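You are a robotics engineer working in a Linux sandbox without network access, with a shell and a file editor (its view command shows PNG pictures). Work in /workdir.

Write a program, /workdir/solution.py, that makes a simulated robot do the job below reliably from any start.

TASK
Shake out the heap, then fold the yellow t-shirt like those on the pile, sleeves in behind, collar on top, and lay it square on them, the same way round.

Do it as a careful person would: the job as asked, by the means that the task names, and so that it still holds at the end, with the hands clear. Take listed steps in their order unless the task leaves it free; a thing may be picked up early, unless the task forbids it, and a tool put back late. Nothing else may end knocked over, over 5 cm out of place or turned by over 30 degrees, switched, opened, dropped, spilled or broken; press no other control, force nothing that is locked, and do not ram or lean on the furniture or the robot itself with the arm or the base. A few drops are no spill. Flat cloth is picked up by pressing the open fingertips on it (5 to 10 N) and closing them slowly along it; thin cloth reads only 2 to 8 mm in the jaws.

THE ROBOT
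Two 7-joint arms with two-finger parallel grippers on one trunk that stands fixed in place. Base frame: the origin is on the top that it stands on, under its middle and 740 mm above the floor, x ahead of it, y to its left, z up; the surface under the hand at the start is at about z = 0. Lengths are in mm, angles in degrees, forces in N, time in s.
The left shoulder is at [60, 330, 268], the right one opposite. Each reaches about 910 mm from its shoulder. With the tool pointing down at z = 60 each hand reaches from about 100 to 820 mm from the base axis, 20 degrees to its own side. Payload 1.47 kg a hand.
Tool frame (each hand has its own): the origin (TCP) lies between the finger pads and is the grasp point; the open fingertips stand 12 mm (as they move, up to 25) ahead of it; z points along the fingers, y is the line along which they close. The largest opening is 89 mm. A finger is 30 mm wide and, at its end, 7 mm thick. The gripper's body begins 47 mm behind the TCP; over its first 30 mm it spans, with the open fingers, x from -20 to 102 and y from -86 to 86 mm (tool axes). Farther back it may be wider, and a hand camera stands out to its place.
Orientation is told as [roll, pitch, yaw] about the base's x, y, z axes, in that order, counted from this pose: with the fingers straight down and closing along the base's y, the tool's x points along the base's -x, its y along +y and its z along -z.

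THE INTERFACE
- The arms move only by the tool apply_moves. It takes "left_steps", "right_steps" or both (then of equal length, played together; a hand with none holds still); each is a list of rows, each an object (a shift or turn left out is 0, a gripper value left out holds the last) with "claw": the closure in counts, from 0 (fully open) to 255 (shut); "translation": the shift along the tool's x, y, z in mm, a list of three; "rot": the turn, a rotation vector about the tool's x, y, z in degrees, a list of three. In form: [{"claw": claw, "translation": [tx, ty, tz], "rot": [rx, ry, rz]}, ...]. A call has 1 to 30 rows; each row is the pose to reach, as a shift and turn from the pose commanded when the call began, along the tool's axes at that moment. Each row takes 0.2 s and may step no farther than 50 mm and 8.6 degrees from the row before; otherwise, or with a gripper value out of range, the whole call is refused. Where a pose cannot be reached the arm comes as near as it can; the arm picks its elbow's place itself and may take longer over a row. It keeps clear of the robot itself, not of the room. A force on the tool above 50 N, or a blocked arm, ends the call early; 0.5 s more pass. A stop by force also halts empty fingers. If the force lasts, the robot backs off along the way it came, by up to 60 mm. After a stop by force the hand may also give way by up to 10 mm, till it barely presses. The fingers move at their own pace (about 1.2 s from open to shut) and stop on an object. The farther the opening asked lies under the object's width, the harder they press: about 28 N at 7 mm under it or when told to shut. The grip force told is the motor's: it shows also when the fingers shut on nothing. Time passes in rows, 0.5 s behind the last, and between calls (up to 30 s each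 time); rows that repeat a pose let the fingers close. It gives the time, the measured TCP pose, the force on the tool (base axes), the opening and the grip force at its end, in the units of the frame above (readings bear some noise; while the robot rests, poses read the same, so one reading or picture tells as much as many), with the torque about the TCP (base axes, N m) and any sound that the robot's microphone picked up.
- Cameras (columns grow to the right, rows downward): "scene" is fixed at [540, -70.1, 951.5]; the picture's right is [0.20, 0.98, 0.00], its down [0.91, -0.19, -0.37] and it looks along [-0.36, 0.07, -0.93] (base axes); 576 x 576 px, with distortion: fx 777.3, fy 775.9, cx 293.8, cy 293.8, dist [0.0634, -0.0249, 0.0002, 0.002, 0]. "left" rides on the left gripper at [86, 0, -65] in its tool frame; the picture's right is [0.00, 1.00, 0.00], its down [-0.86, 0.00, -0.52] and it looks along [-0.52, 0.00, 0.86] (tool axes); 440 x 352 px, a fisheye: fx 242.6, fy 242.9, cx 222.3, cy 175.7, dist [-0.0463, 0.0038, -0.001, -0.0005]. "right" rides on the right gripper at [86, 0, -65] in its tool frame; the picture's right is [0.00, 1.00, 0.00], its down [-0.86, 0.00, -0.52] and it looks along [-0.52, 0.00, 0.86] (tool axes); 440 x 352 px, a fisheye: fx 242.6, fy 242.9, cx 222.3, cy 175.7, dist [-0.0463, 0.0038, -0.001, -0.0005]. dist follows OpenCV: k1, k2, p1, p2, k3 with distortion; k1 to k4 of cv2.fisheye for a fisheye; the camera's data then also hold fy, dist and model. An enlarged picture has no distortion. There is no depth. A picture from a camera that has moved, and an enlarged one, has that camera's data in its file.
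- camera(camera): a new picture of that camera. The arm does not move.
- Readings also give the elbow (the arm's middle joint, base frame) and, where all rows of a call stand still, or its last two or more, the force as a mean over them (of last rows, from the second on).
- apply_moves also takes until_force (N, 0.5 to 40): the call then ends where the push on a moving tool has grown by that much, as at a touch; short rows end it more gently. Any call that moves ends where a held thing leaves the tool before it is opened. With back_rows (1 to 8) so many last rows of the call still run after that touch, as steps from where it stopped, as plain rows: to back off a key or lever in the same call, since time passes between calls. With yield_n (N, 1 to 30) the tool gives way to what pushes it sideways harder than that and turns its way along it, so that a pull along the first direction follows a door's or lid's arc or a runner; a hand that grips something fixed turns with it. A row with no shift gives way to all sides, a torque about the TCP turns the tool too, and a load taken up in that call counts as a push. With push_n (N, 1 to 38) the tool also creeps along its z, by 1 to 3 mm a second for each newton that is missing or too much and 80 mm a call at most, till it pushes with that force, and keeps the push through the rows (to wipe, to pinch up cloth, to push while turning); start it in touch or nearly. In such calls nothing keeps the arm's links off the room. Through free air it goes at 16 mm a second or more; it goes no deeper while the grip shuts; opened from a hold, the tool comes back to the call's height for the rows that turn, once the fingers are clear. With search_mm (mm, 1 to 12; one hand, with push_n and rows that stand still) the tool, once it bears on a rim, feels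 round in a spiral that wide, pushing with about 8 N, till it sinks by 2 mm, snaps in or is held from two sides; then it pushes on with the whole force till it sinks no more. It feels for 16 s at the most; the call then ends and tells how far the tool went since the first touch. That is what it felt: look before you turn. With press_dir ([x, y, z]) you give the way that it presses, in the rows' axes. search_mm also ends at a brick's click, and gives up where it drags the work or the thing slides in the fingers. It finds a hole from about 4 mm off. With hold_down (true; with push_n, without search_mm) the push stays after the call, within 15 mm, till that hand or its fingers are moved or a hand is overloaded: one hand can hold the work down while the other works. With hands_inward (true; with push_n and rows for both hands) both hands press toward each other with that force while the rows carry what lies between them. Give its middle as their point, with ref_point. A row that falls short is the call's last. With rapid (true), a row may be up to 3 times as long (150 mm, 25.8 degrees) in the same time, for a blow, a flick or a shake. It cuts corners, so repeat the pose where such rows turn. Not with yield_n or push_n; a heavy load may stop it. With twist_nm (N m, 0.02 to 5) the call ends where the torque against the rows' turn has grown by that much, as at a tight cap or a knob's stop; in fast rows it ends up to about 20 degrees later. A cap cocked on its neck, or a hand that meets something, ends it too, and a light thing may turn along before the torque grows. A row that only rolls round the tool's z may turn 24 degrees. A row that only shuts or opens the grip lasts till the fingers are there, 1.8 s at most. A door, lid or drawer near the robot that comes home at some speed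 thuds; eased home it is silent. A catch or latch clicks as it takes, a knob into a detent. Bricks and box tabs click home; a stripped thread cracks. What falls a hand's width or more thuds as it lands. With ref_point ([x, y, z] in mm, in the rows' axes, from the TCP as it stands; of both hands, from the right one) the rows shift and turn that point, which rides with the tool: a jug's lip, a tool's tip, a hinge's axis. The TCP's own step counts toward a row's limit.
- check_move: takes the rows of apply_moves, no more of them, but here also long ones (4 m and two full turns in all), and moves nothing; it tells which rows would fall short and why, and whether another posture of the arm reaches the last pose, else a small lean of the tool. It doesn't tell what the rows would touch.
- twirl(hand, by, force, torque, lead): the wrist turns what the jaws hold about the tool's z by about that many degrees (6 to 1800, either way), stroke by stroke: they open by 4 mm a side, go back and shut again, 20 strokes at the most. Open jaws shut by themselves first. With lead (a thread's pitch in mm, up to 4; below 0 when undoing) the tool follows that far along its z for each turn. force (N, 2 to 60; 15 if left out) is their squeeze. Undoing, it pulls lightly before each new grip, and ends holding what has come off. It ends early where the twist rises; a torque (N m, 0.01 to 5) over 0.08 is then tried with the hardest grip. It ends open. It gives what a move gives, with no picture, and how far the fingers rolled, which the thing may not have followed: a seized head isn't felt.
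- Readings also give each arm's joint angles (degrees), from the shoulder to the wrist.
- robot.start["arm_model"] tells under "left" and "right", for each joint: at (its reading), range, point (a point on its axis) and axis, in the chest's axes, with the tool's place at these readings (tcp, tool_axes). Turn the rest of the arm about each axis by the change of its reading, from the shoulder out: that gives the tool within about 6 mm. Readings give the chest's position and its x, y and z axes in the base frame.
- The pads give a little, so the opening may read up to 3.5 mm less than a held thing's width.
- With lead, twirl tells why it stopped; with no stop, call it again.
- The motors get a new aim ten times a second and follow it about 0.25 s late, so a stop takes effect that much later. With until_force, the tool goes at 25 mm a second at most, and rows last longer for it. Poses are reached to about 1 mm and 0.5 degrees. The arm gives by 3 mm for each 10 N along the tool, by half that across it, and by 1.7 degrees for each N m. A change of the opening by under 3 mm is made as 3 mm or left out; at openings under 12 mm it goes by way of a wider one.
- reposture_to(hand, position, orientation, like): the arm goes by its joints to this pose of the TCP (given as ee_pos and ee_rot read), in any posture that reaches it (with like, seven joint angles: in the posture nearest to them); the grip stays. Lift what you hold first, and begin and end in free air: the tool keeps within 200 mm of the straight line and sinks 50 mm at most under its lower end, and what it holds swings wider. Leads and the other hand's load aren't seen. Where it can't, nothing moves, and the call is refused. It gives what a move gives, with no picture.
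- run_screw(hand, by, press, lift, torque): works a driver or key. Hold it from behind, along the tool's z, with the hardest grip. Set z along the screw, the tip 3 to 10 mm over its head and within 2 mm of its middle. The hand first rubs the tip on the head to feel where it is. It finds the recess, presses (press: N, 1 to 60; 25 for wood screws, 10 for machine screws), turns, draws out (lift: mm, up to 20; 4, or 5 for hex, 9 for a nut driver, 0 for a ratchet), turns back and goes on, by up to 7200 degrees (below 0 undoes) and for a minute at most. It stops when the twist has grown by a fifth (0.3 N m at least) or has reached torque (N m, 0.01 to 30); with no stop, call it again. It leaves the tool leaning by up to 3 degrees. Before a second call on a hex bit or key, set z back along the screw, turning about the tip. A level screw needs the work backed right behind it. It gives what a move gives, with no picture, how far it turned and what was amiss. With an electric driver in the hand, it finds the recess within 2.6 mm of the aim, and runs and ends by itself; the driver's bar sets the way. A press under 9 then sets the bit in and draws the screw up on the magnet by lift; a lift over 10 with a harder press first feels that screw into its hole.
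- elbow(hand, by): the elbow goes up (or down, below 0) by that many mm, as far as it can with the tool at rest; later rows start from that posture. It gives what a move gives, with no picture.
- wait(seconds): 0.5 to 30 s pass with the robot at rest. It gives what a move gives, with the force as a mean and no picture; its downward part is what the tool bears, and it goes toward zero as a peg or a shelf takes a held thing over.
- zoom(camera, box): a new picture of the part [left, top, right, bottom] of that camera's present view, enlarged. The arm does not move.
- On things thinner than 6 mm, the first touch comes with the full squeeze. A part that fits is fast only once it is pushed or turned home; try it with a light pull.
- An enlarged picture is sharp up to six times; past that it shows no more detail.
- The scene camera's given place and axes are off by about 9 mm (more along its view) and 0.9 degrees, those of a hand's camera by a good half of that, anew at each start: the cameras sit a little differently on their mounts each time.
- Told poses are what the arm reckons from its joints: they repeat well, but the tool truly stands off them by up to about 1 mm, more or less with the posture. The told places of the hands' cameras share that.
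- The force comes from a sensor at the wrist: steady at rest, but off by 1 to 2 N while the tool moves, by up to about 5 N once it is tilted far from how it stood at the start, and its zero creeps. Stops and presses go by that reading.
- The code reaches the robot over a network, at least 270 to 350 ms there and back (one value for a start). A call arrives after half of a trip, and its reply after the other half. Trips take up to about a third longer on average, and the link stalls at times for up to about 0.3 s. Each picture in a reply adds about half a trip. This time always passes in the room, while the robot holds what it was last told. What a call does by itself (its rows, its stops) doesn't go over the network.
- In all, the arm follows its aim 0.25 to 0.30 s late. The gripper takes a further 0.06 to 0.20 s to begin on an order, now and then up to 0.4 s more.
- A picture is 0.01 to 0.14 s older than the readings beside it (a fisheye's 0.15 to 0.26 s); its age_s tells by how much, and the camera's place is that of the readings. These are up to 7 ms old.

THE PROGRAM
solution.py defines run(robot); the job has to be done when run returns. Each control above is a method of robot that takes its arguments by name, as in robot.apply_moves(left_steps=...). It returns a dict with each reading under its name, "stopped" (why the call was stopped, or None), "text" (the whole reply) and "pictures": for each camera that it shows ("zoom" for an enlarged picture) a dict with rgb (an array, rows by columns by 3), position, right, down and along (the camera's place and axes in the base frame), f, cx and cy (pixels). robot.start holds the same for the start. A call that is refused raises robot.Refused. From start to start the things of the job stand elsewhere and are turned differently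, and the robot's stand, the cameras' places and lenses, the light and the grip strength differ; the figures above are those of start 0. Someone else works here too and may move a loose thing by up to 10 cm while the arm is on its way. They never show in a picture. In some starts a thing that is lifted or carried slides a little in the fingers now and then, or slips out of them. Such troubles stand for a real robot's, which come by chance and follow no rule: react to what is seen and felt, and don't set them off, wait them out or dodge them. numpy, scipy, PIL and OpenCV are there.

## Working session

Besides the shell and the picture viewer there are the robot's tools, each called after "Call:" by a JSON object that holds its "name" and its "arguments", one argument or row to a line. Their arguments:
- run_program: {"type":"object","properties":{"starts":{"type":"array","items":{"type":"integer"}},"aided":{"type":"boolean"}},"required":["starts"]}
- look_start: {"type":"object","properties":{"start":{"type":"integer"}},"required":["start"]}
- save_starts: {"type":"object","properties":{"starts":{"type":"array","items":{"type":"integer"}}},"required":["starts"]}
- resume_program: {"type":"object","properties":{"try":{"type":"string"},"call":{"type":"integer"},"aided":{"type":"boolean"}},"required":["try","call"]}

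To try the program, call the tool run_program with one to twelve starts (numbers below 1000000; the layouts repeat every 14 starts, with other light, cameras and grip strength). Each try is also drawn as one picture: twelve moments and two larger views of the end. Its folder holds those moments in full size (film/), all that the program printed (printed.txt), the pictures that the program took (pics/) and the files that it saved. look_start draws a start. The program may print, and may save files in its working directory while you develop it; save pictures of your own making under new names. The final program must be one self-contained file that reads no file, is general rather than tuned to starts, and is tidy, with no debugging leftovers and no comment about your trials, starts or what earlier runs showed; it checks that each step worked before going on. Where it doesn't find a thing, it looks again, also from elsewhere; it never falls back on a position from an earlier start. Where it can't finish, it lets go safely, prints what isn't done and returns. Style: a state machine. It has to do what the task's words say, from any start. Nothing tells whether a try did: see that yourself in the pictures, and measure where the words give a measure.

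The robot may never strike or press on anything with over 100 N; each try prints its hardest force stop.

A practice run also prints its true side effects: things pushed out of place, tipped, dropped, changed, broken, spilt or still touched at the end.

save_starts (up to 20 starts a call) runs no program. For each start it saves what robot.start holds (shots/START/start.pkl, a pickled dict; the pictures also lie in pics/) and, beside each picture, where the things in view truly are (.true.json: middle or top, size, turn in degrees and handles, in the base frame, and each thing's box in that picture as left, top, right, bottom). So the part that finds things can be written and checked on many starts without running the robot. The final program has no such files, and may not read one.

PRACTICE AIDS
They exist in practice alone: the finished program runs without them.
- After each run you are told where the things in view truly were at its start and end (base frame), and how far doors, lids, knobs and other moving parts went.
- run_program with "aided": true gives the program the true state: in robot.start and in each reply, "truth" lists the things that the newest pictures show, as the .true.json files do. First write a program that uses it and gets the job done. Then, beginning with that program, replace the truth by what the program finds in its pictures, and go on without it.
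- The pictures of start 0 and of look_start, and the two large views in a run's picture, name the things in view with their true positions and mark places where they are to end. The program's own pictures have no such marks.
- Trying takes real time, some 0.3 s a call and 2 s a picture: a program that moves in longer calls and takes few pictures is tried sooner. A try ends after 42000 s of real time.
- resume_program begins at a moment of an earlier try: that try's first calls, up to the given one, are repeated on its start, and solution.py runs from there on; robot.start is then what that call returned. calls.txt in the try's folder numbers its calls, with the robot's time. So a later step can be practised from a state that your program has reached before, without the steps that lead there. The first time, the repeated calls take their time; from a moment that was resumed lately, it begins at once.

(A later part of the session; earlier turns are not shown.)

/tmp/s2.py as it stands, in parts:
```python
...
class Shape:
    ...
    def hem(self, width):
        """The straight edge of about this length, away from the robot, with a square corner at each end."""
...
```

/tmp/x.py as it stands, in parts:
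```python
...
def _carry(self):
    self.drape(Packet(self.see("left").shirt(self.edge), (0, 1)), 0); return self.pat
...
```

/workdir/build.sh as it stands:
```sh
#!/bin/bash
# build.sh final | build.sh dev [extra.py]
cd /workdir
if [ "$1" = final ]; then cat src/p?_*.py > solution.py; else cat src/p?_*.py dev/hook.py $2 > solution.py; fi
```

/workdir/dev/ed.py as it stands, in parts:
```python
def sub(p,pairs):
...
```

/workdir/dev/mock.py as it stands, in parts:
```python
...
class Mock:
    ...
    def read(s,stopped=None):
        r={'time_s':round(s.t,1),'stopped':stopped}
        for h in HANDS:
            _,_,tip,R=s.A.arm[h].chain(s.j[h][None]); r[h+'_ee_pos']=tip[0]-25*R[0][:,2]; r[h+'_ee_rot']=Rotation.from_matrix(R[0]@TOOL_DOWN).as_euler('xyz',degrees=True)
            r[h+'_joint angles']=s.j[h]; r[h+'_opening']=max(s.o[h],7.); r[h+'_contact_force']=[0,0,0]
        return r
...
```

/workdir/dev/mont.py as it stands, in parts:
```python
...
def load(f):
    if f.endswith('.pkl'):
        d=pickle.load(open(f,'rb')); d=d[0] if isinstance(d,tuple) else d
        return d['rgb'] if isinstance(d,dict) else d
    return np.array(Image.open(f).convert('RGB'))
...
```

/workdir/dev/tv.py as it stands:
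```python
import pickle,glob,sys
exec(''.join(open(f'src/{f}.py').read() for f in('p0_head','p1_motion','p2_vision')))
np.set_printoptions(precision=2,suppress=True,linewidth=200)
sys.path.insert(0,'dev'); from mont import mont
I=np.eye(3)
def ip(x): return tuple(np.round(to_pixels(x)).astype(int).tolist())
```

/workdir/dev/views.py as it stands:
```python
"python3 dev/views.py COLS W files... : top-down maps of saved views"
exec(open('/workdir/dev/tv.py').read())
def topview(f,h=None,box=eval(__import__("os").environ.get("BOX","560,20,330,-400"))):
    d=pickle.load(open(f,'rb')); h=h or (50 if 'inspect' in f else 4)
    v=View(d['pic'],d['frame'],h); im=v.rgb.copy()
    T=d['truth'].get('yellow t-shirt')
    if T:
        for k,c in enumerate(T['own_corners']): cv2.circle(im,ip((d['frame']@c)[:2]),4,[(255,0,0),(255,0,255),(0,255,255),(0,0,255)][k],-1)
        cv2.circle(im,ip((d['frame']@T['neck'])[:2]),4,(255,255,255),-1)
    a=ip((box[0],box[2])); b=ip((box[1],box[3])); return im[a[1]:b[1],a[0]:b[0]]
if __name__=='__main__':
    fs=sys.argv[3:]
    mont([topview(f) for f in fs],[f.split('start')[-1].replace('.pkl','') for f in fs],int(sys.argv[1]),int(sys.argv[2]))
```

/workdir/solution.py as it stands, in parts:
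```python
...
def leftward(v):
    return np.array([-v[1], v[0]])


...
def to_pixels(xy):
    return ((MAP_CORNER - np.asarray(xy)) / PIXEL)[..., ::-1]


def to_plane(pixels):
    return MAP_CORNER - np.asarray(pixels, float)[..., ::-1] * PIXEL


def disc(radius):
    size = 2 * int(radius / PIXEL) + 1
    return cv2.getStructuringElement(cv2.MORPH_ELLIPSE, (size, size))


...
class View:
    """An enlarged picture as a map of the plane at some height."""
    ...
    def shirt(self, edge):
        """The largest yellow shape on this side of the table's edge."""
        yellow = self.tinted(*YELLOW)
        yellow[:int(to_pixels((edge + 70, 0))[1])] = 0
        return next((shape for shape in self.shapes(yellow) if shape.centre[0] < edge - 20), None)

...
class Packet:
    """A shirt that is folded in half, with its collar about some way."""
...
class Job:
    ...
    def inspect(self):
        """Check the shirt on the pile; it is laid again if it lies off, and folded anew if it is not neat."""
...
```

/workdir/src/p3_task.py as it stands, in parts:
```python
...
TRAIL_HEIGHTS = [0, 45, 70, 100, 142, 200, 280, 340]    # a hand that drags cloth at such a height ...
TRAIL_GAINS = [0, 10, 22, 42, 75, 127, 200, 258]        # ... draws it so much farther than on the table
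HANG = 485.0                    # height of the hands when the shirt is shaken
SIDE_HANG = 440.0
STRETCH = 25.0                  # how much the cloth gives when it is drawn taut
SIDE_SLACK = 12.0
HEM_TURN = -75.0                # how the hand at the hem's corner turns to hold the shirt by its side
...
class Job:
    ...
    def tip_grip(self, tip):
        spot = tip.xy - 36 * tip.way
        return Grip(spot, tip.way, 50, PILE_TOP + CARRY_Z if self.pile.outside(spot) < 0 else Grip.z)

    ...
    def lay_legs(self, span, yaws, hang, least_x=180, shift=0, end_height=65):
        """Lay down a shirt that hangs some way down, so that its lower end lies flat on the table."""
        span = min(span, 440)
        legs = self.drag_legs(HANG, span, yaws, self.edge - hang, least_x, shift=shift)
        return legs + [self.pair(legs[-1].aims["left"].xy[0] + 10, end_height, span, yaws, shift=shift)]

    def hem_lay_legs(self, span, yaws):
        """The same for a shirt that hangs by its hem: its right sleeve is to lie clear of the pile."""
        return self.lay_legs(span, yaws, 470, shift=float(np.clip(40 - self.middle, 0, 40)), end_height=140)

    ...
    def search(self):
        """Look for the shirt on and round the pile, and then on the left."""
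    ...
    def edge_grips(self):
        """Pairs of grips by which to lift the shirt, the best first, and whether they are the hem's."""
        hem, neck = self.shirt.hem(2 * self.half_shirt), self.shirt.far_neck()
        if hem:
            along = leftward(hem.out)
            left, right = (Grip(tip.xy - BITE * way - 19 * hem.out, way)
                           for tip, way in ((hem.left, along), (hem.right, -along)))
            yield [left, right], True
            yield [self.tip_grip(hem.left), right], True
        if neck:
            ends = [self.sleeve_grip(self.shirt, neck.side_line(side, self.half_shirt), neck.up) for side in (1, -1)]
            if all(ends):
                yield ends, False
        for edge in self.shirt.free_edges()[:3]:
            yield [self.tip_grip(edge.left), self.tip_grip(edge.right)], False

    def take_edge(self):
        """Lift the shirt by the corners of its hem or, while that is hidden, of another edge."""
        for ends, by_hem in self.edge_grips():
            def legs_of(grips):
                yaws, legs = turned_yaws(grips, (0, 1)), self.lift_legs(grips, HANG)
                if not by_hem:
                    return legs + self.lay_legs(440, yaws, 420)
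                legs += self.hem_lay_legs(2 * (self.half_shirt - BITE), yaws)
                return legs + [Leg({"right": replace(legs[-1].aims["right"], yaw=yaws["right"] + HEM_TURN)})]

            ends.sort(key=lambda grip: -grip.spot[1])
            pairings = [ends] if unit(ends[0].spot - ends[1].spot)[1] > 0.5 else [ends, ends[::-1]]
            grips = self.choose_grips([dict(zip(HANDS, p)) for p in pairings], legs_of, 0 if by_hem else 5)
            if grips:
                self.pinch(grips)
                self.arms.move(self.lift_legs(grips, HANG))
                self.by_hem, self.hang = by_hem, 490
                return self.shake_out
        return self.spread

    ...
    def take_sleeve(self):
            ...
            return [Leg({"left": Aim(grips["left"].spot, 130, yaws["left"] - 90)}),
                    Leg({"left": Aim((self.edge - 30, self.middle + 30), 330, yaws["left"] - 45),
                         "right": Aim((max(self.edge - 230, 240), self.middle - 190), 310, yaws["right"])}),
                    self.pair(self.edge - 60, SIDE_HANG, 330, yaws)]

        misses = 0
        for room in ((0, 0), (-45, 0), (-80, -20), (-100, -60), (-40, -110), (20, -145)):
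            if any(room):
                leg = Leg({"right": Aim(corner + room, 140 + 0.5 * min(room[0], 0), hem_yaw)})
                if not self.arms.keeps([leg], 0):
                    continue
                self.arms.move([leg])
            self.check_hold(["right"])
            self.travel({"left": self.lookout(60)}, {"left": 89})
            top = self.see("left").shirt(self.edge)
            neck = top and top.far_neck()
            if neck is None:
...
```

```bash
cd /workdir && cat > /tmp/e2.py <<'EOF'
exec(open('/workdir/dev/ed.py').read())
sub('p3_task.py',[
("140 + 0.5 * min(room[0], 0), hem_yaw)","140 + 0.5 * min(room[0], 0), hem_yaw + HEM_TURN)"),
("127, 200, 258]  ","127, 208, 275]  "),
('''the best first, and whether they are the hem's."""''','''the best first; whether they are the hem's; its hang."""'''),
("yield [left, right], True","yield [left, right], True, HEM_HANG"),
("yield [self.tip_grip(hem.left), right], True","yield [self.tip_grip(hem.left), right], True, HEM_HANG"),
("yield ends, False","yield ends, False, HEM_HANG - 15"),
("self.tip_grip(edge.right)], False","self.tip_grip(edge.right)], False, HEM_HANG + 20"),
("for ends, by_hem in self.edge_grips():","for ends, by_hem, hang in self.edge_grips():"),
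("self.by_hem, self.hang = by_hem, 490","self.by_hem, self.hang = by_hem, hang"),
("self.lay_legs(span, yaws, 470, shift","self.lay_legs(span, yaws, HEM_HANG, shift"),
("""SIDE_HANG = 440.0
""","""SIDE_HANG = 440.0
HEM_HANG = 470.0                # how far the shirt hangs down from its hem
"""),
])
EOF
python3 /tmp/e2.py; ./build.sh dev; python3 - <<'EOF'
import glob,re
fs=[]
for d in sorted(glob.glob('/workdir/runs/028_*')+glob.glob('/workdir/runs/035_*')):
    st=[]
    for l in open(d+'/log.txt'):
        l=l.strip()
        if l.startswith('=='): st.append(l[3:])
        m=re.search(r'pic (v\d+_\w+)',l)
        if m and st[-2:]==['fold_far_side','assess']: fs.append(f'{d}/{m.group(1)}.pkl')
print(len(fs)); open('/tmp/fs','w').write(' '.join(fs))
EOF
BOX=470,60,330,-420 python3 dev/views.py 5 380 $(cat /tmp/fs)
```

```text
22
```

View /tmp/m0.png

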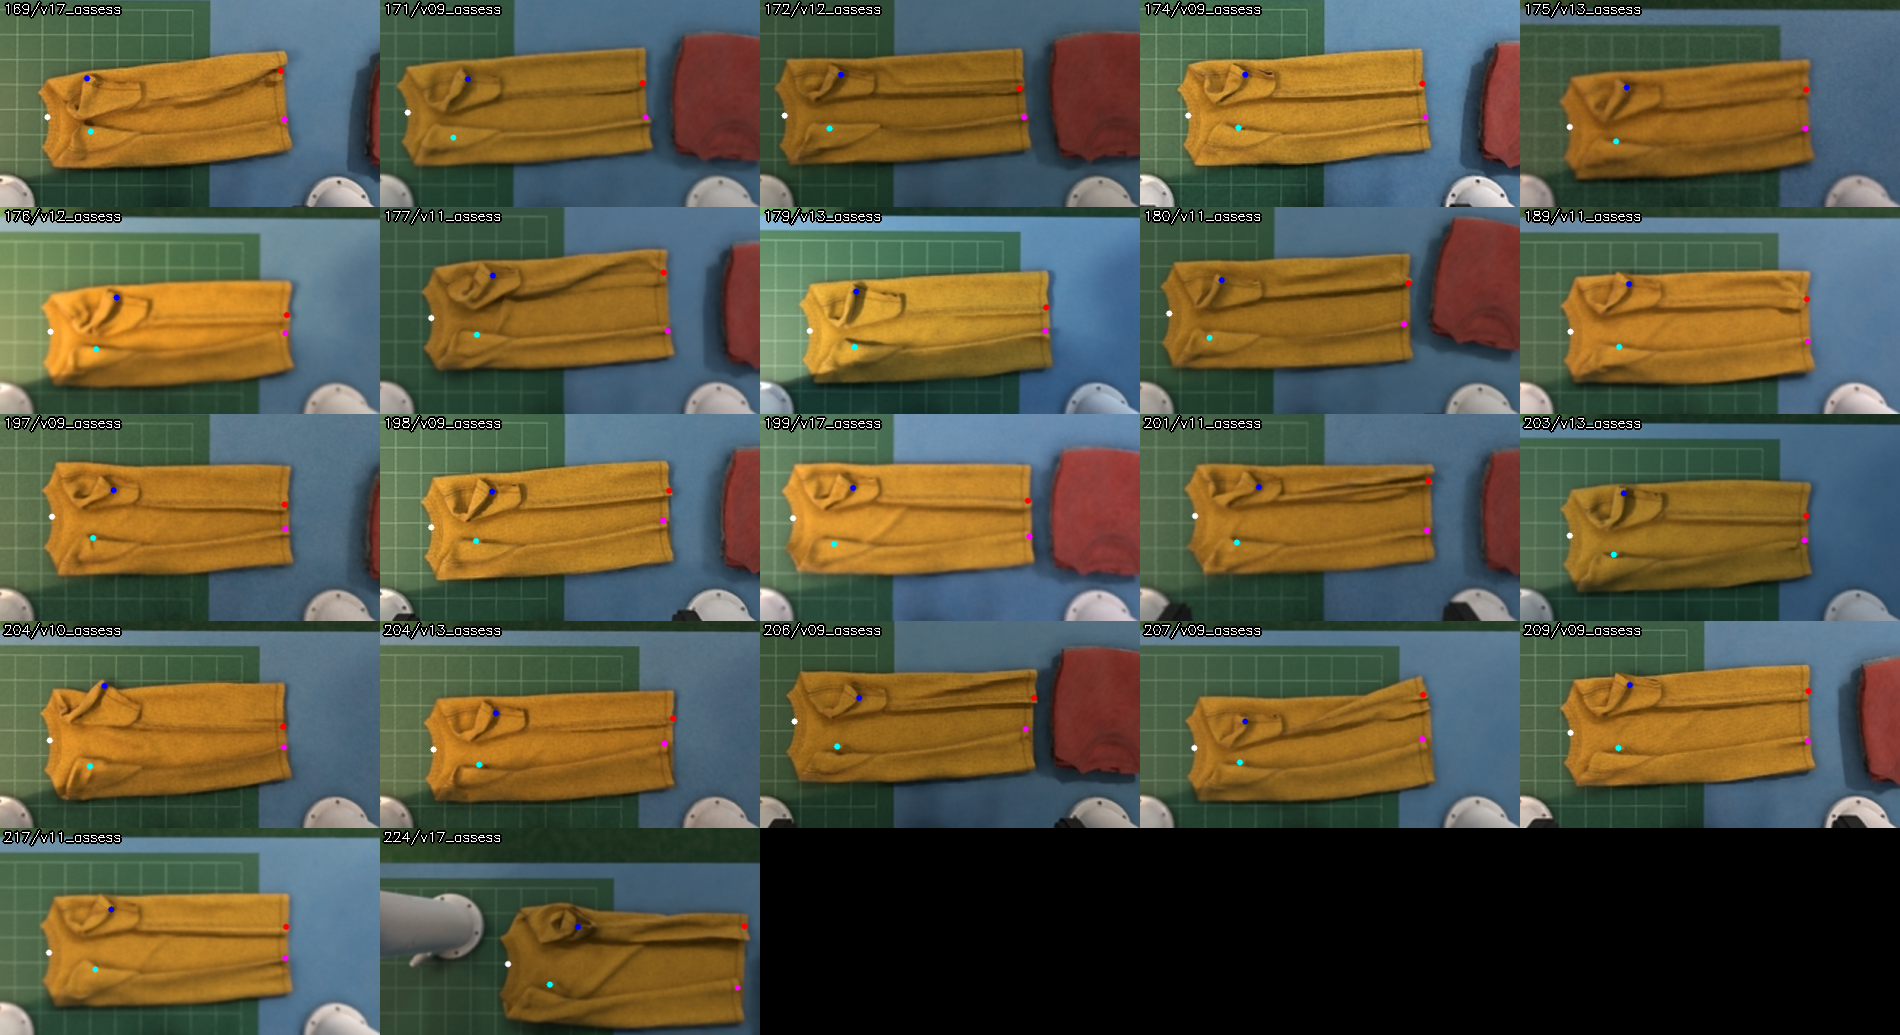

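```bash
cd /workdir && cat dev/res2.py; python3 dev/res2.py runs/035_start{197,198,199,201,203,204,206,209,217}
```

```text
"python3 dev/res2.py RUNDIRS : inspect views, side views and hidden corners"
exec(open('/workdir/dev/res.py').read().split("k=min")[0])
for r in sys.argv[1:]:
    for f in sorted(glob.glob(f'{r}/v*inspect.pkl')):
        d=pickle.load(open(f,'rb')); T=d['truth'].get('yellow t-shirt'); P=d['truth'].get('folded red t-shirt') or d['truth'].get('folded grey t-shirt')
        if not P: continue
        c=np.array(P['centre'][:2]); w=heading(P['yaw']); A=np.array([w,leftward(w)]); o=np.array(T['own_corners']); o[:,:2]=(o[:,:2]-c)@A.T; print(f[5:], o.round().astype(int).tolist())
    for f in glob.glob(f'{r}/snap999*'): ims.append(cv2.resize(cv2.imread(f)[60:380,60:365,::-1],(400,420))); n.append(r[-12:])
k=min(len(ims),4); mont([cv2.resize(i,(400,420),interpolation=cv2.INTER_CUBIC) for i in ims],n,k,400)
035_start197 size 243 213 rough 4 flare 6 fill 0.92 print 1699 edges fold 5 collar 0 sides 9 5 ang -2.0 red 3 true box [0. 2.] [ -7. -10.] top 73 hemsep 103 neck [-16. 117.]
035_start198 size 253 204 rough 5 flare 0 fill 0.90 print 1757 edges fold 4 collar 10 sides 8 -6 ang 1.2 red 3 true box [9. 4.] [-6. 10.] top 76 hemsep 112 neck [ 14. 122.]
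035_start199 size 240 225 rough 5 flare 15 fill 0.90 print 1771 edges fold 5 collar -4 sides 0 8 ang 0.0 red 3 true box [-4.  2.] [ -8. -20.] top 77 hemsep 142 neck [-22. 111.]
035_start201 size 244 226 rough 3 flare 14 fill 0.90 print 1746 edges fold 5 collar 3 sides 0 8 ang 0.9 red 3 true box [1. 5.] [4. 1.] top 75 hemsep 144 neck [ -6. 121.]
035_start203 size 247 203 rough 4 flare 2 fill 0.92 print 1676 edges fold -1 collar -1 sides 11 -5 ang -2.1 red 3 true box [12. -4.] [-13.  -5.] top 74 hemsep 97 neck [-12. 120.]
035_start204 size 244 210 rough 4 flare 12 fill 0.91 print 1665 edges fold 5 collar -2 sides 2 -7 ang 0.0 red 3 true box [2. 4.] [ -8. -13.] top 80 hemsep 124 neck [-13. 115.]
035_start206 size 246 213 rough 4 flare 1 fill 0.92 print 1796 edges fold 2 collar -2 sides 0 -5 ang 0.0 red 3 true box [1. 0.] [ -2. -14.] top 76 hemsep 106 neck [ -3. 116.]
035_start209 size 250 232 rough 3 flare 17 fill 0.89 print 1732 edges fold 1 collar 3 sides -3 10 ang -3.0 red 227 true box [-12.   2.] [  3. -29.] top 75 hemsep 154 neck [ 10. 116.]
035_start217 size 247 219 rough 4 flare 6 fill 0.91 print 1676 edges fold 6 collar 2 sides -1 -4 ang 0.3 red 3 true box [ 1. 10.] [ 0. -2.] top 75 hemsep 123 neck [  4. 125.]
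035_start197/v13_inspect.pkl [[-54, 94, 49], [49, 105, 54], [30, 40, 66], [-55, -12, 50]]
035_start198/v13_inspect.pkl [[-69, 112, 49], [41, 93, 49], [70, 43, 64], [-68, 22, 50]]
035_start199/v21_inspect.pkl [[-52, 99, 48], [89, 90, 43], [46, 43, 63], [-53, -22, 50]]
035_start201/v15_inspect.pkl [[-90, 96, 46], [54, 96, 52], [62, 44, 69], [-67, 2, 50]]
035_start203/v17_inspect.pkl [[-54, 77, 47], [41, 98, 44], [38, 34, 69], [-90, 20, 50]]
035_start204/v17_inspect.pkl [[-76, 103, 60], [48, 106, 50], [30, 46, 63], [-62, -28, 50]]
035_start206/v13_inspect.pkl [[-66, 110, 46], [37, 89, 54], [66, 39, 72], [-45, -38, 50]]
035_start209/v13_inspect.pkl [[-105, 98, 56], [49, 89, 57], [41, 29, 66], [-92, 38, 52]]
035_start217/v15_inspect.pkl [[-71, 95, 46], [51, 104, 48], [38, 48, 66], [-84, 19, 50]]
```

View /tmp/m0.png

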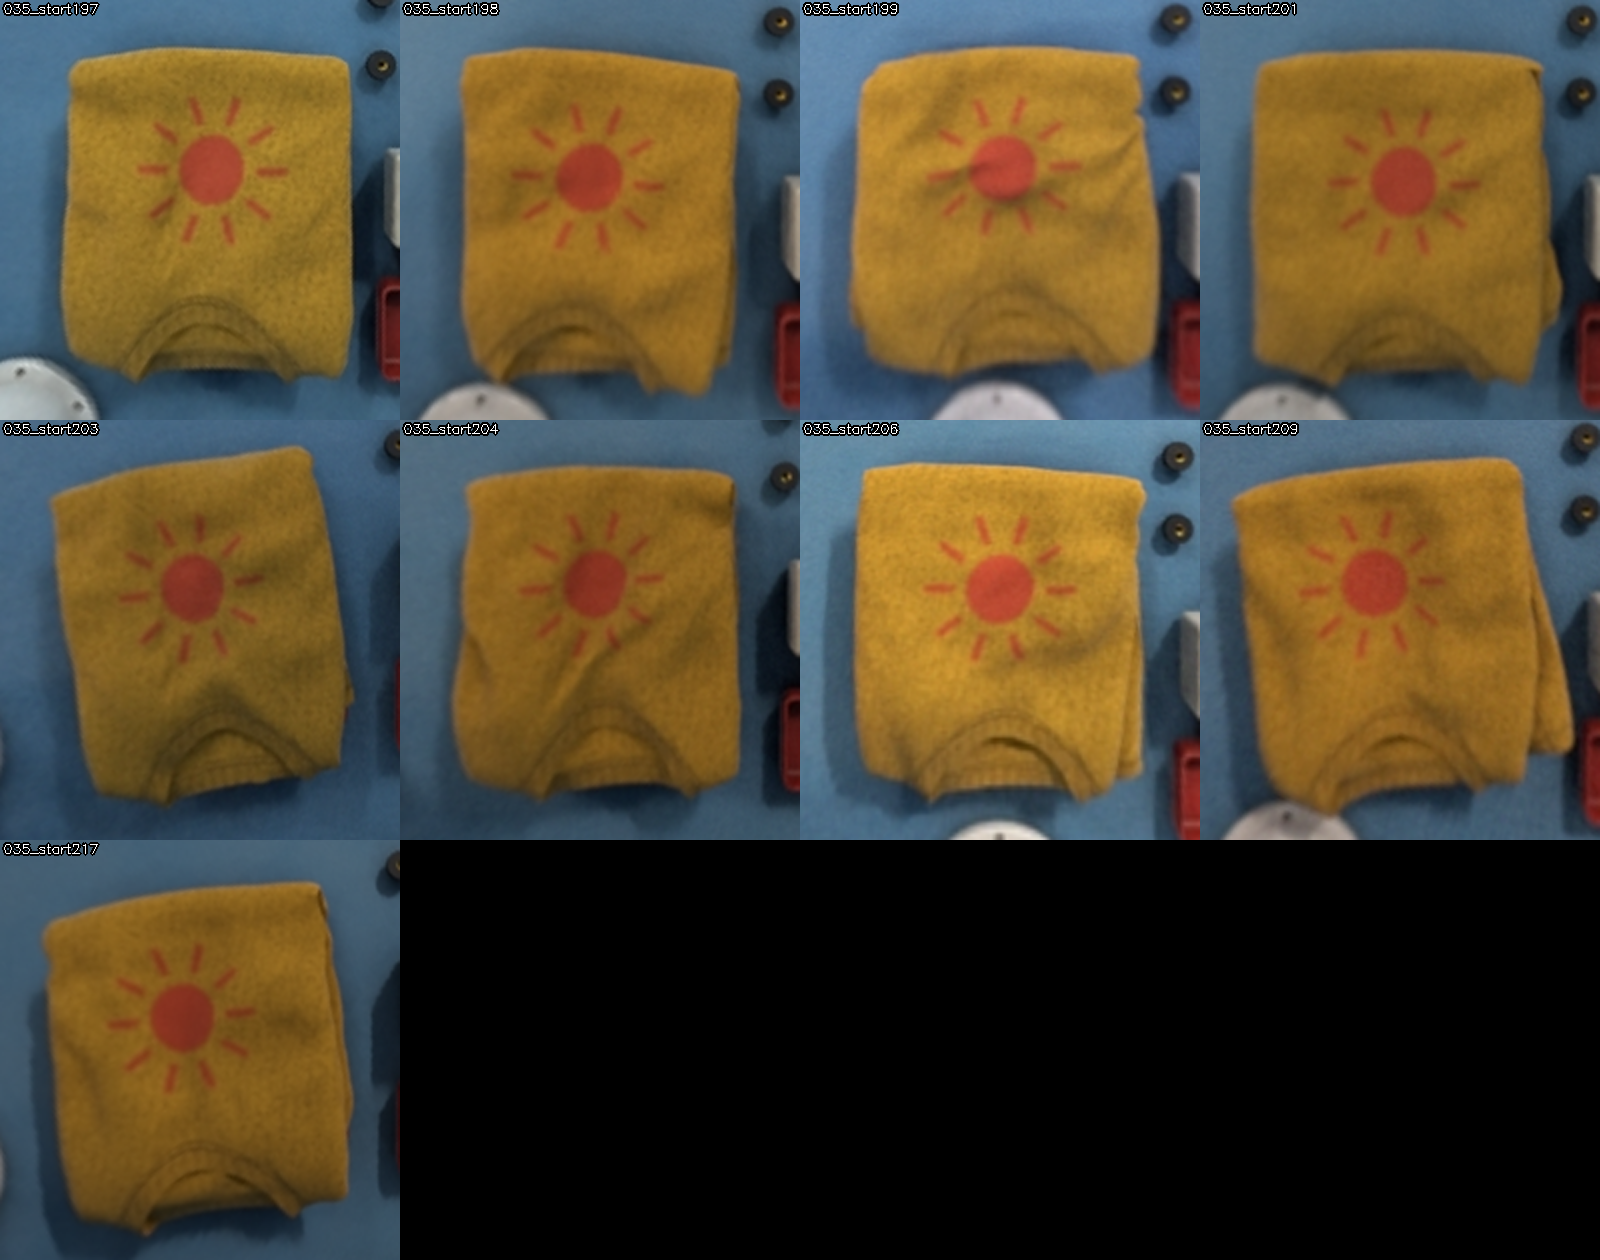

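```bash
cd /workdir && python3 - <<'EOF'
import glob,re,pickle
exec(open('/workdir/solution.py').read())
fs=[]
for d in sorted(glob.glob('/workdir/runs/035_*')):
    f=sorted(glob.glob(d+'/v*_carry.pkl'))
    if f:
        fs.append(f[-1]); v=pickle.load(open(f[-1],'rb')); s=View(v['pic'],v['frame'],10).shirt(v['edge']); p=Packet(s,(0,1)); L=leftward(p.way)
        y=v['truth']['yellow t-shirt']; C=np.array([v['frame']@c for c in y['own_corners']])[:,:2]; n=(v['frame']@y['neck'])[:2]
        print(d[-3:],'hem corners rel neck (+ = near)',((C[:2]-n)@L).round(),'mean',round(((C[:2]-n)@L).mean()),'neck rel centre',round((n-s.centre)@L),'w',round(p.width),'flare',round(p.flare))
open('/tmp/fs','w').write(' '.join(fs))
EOF
BOX=450,80,330,-100 python3 dev/views.py 5 380 $(cat /tmp/fs)
```

```text
197 hem corners rel neck (+ = near) [-30.  27.] mean -1 neck rel centre -4 w 226 flare 8
198 hem corners rel neck (+ = near) [-38.  24.] mean -7 neck rel centre -8 w 219 flare 0
199 hem corners rel neck (+ = near) [-43.  39.] mean -2 neck rel centre -2 w 221 flare 0
201 hem corners rel neck (+ = near) [-54.  41.] mean -7 neck rel centre -5 w 222 flare 2
203 hem corners rel neck (+ = near) [-33.  41.] mean 4 neck rel centre -7 w 214 flare 2
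204 hem corners rel neck (+ = near) [-42.  50.] mean 4 neck rel centre 1 w 219 flare 0
206 hem corners rel neck (+ = near) [-39.  38.] mean -1 neck rel centre -13 w 225 flare 5
209 hem corners rel neck (+ = near) [-54.  55.] mean 1 neck rel centre -3 w 229 flare 0
217 hem corners rel neck (+ = near) [-48.  42.] mean -3 neck rel centre -3 w 224 flare 1
```

View /tmp/m0.png

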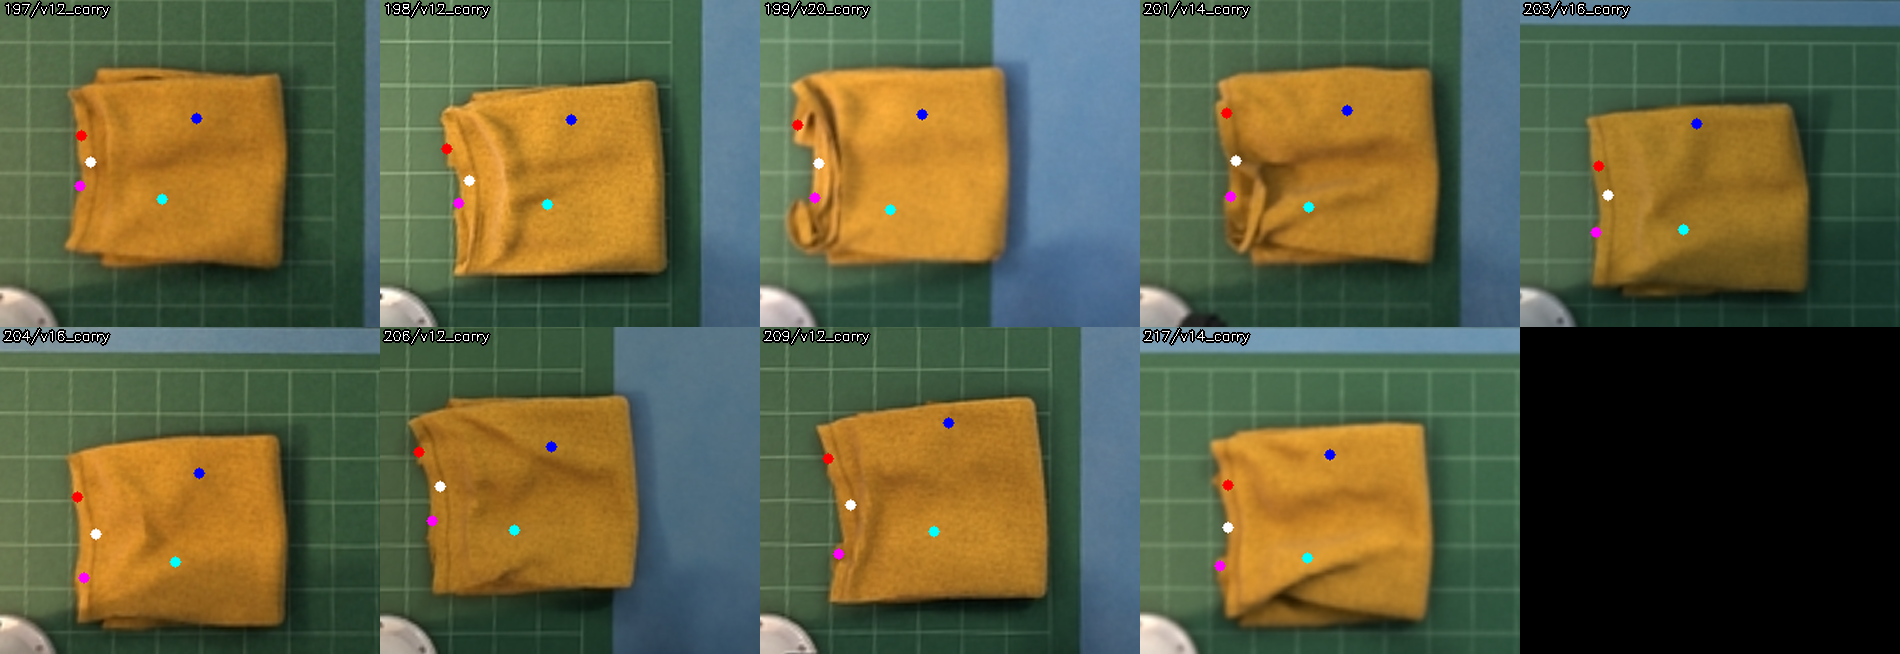

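```bash
cd /workdir && cat dev/res.py; cat > dev/peek.py <<'EOF'
import glob,re,pickle,sys
exec(open('/workdir/solution.py').read())
sys.path.insert(0,'/workdir/dev')
ims=[]
for f in sorted(sum((glob.glob(f'/workdir/runs/{r}_*/v*inspect.pkl') for r in sys.argv[1:]),[])):
    v=pickle.load(open(f,'rb')); V=View(v['pic'],v['frame'],52); s=V.shirt(v['edge'])
    if s is None: continue
    light=np.log(V.light+8.0); seams=np.maximum(cv2.GaussianBlur(light,(0,0),2.2)-cv2.GaussianBlur(light,(0,0),0.8),0)*cv2.erode(s.mask,disc(5))
    c=to_pixels(s.centre).astype(int); im=np.clip(seams*2500,0,255).astype(np.uint8); im=np.dstack([im]*3); im[s.pixels[:,1],s.pixels[:,0]]=(0,0,255)
    im=cv2.resize(im[c[1]-100:c[1]+100,c[0]-100:c[0]+100],(300,300)); cv2.putText(im,f[14:26],(2,12),0,.45,(0,255,0)); ims.append(im)
while len(ims)%6: ims.append(ims[0]*0)
cv2.imwrite('/tmp/m0.png',np.vstack([np.hstack(ims[i:i+6]) for i in range(0,len(ims),6)]))
EOF
python3 dev/peek.py 028 033 034 035
```

```text
"python3 dev/res.py RUNDIRS : last lines and close views of the inspect pictures"
import sys,glob,cv2,pickle,numpy as np,subprocess; sys.path.insert(0,'/workdir/dev'); from mont import mont
exec(open('/workdir/solution.py').read())
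ims=[];n=[]
for r in sys.argv[1:]:
  for f in sorted(glob.glob(f'{r}/v*inspect.pkl')):
    d=pickle.load(open(f,'rb')); T=d['truth'].get('yellow t-shirt'); m=d['mem']; v=View(d['pic'],d['frame'],52); s=v.shirt(d["edge"]); pile=Shape(m['pile'][:,None]); P=d['truth'].get('folded red t-shirt'); im=v.rgb.copy(); ip=lambda x:tuple(np.round(to_pixels(x)).astype(int).tolist())
    if s is None: continue
    extra=''
    if T and P:
        c=np.array(P['centre'][:2]); w=heading(P['yaw']); A=np.array([w,leftward(w)]); C=(np.array(T['corners'])[:,:2]-c)@A.T; o=(np.array(T['own_corners'])[:,:2]-c)@A.T
        extra='true box %s %s top %.0f hemsep %.0f neck %s'%(C.min(0).round()+[107,122],C.max(0).round()-[107,122],T['top_z'],np.linalg.norm(o[0]-o[1]),((np.array(T['neck'][:2])-c)@A.T).round())
    print(r[-12:],insp(s,v,pile,m['collar_way'],m['length'],m['width']),extra)
    x,y=ip(pile.centre); ims.append(im[y-105:y+105,x-100:x+100]); n.append(r[-12:])
k=min(len(ims),5); mont([cv2.resize(i,None,fx=2,fy=2,interpolation=cv2.INTER_CUBIC) for i in ims],n,k,min(400,1600//k))
```

View /tmp/m0.png

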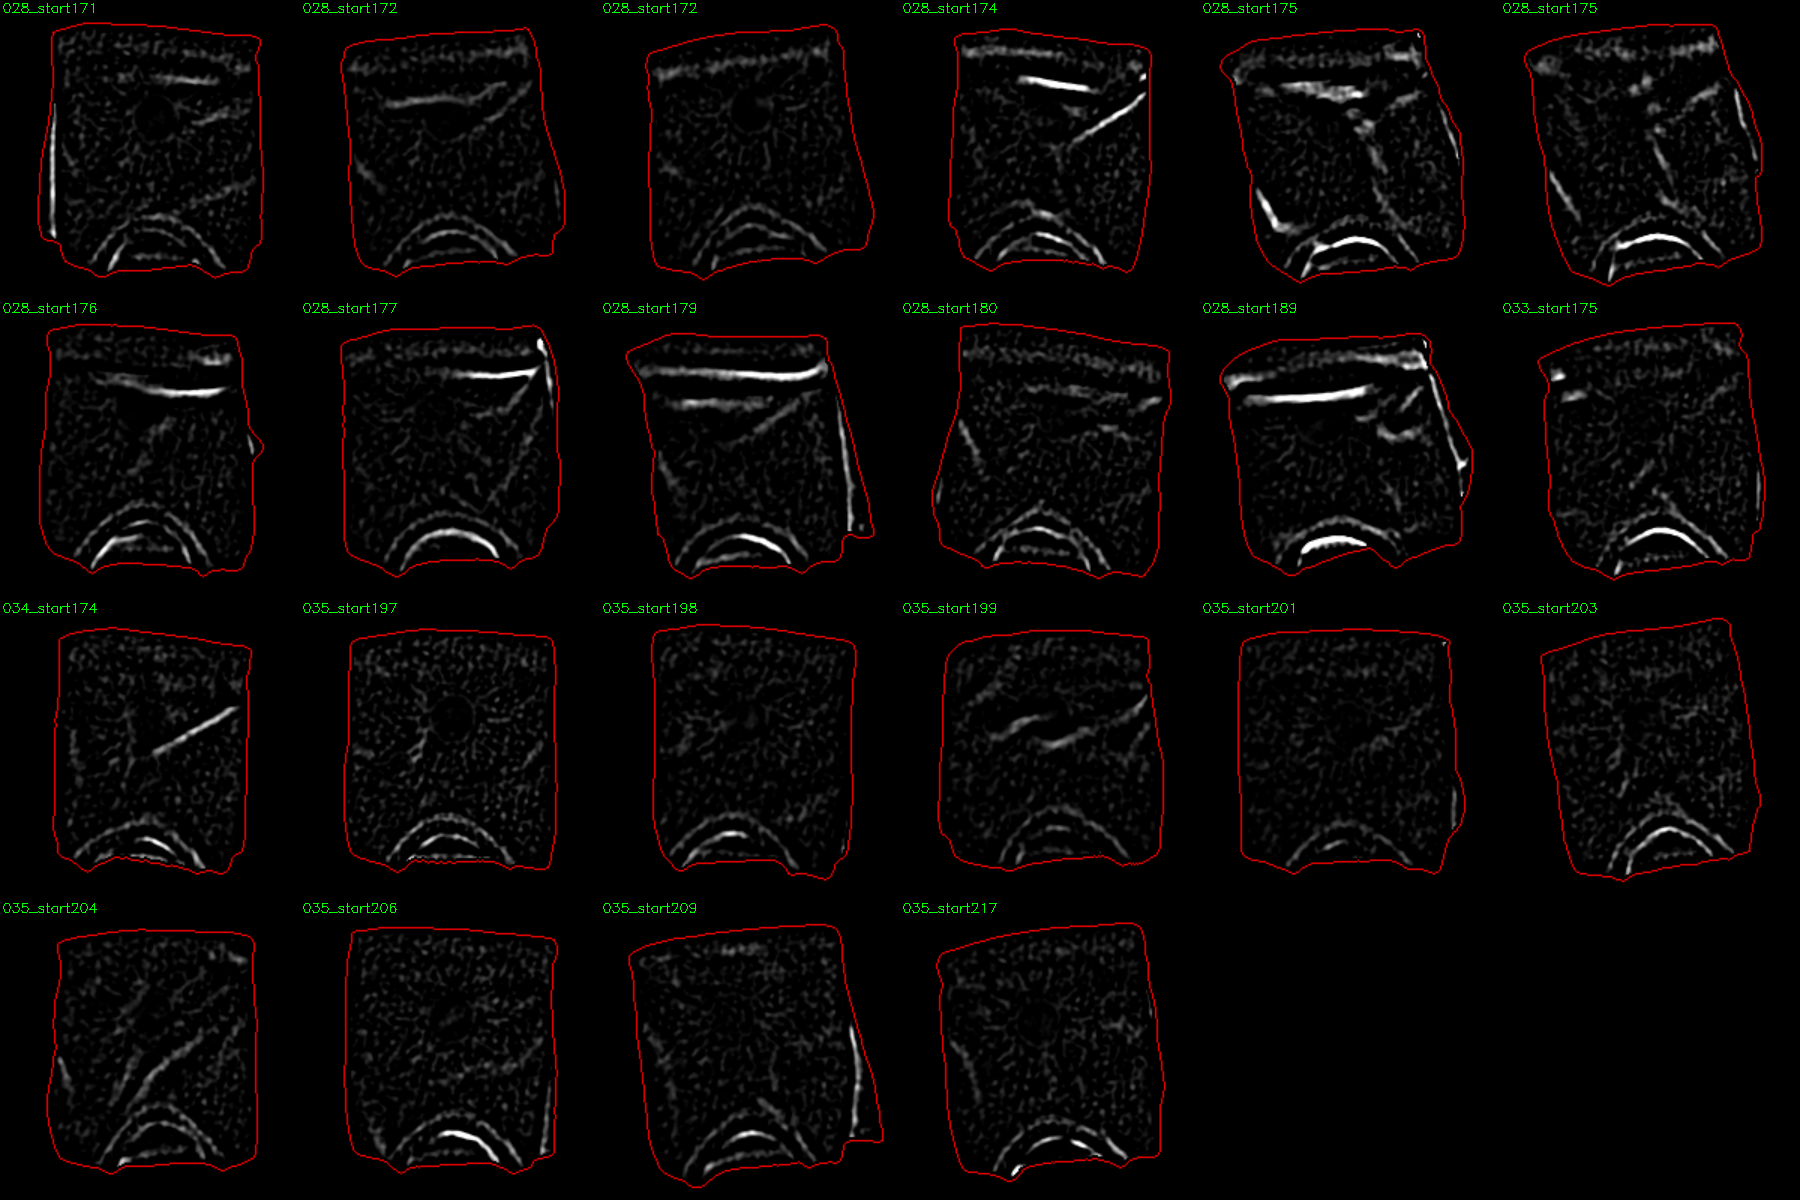

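```bash
cd /workdir && cat > /tmp/pk.py <<'EOF'
import glob,re,pickle,sys
exec(open('/workdir/solution.py').read())
for f in sorted(sum((glob.glob(f'/workdir/runs/{r}_*/v*inspect.pkl') for r in sys.argv[1:]),[])):
    v=pickle.load(open(f,'rb')); V=View(v['pic'],v['frame'],52); s=V.shirt(v['edge'])
    if s is None: continue
    light=np.log(V.light+8.0); w=v['mem']['collar_way']; out=[]
    for a,b,ts in((2.2,.8,(.04,.05,.06)),(4,1.2,(.05,.07,.09))):
        seams=cv2.GaussianBlur(light,(0,0),a)-cv2.GaussianBlur(light,(0,0),b)
        inner=np.argwhere(cv2.erode(s.mask,disc(15))); xy=to_plane(inner[:,::-1]); val=seams[tuple(inner.T)][np.linalg.norm(xy-s.centre-w*s.size.max()/2,axis=1)>88]
        out+=[int((val>t).sum()*2.25) for t in ts]+['sd %.3f'%np.median(np.abs(val))]
    print(f[14:26],out)
EOF
python3 /tmp/pk.py 028 029 030 031 032 033 034 035
```

```text
028_start171 [180, 72, 36, 'sd 0.007', 823, 297, 65, 'sd 0.012']
028_start172 [51, 4, 0, 'sd 0.006', 882, 213, 15, 'sd 0.011']
028_start172 [33, 0, 0, 'sd 0.005', 652, 162, 29, 'sd 0.009']
028_start174 [933, 693, 569, 'sd 0.008', 1980, 1370, 886, 'sd 0.016']
028_start175 [1226, 776, 465, 'sd 0.009', 2853, 1946, 1491, 'sd 0.018']
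028_start175 [474, 195, 29, 'sd 0.008', 1962, 1075, 508, 'sd 0.015']
028_start176 [551, 436, 346, 'sd 0.006', 1377, 906, 634, 'sd 0.011']
028_start177 [452, 371, 326, 'sd 0.006', 987, 598, 459, 'sd 0.011']
028_start179 [1197, 843, 603, 'sd 0.008', 2745, 1840, 1224, 'sd 0.017']
028_start180 [132, 33, 6, 'sd 0.007', 1039, 245, 36, 'sd 0.013']
028_start189 [1748, 1284, 933, 'sd 0.008', 3303, 2544, 1923, 'sd 0.016']
029_start175 [1233, 780, 526, 'sd 0.009', 2675, 1975, 1377, 'sd 0.017']
030_start174 [945, 699, 582, 'sd 0.009', 1946, 1311, 897, 'sd 0.015']
030_start174 [117, 63, 18, 'sd 0.007', 684, 195, 72, 'sd 0.012']
033_start175 [139, 67, 27, 'sd 0.007', 589, 211, 117, 'sd 0.011']
034_start174 [373, 265, 186, 'sd 0.007', 686, 517, 342, 'sd 0.012']
035_start197 [27, 0, 0, 'sd 0.007', 148, 22, 0, 'sd 0.010']
035_start198 [0, 0, 0, 'sd 0.005', 18, 0, 0, 'sd 0.009']
035_start199 [126, 29, 0, 'sd 0.006', 756, 299, 85, 'sd 0.012']
035_start201 [0, 0, 0, 'sd 0.005', 24, 0, 0, 'sd 0.008']
035_start203 [13, 0, 0, 'sd 0.006', 135, 0, 0, 'sd 0.011']
035_start204 [96, 18, 0, 'sd 0.006', 571, 155, 9, 'sd 0.011']
035_start206 [0, 0, 0, 'sd 0.006', 99, 0, 0, 'sd 0.010']
035_start209 [141, 69, 42, 'sd 0.006', 364, 139, 56, 'sd 0.009']
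035_start217 [0, 0, 0, 'sd 0.005', 83, 0, 0, 'sd 0.009']
```

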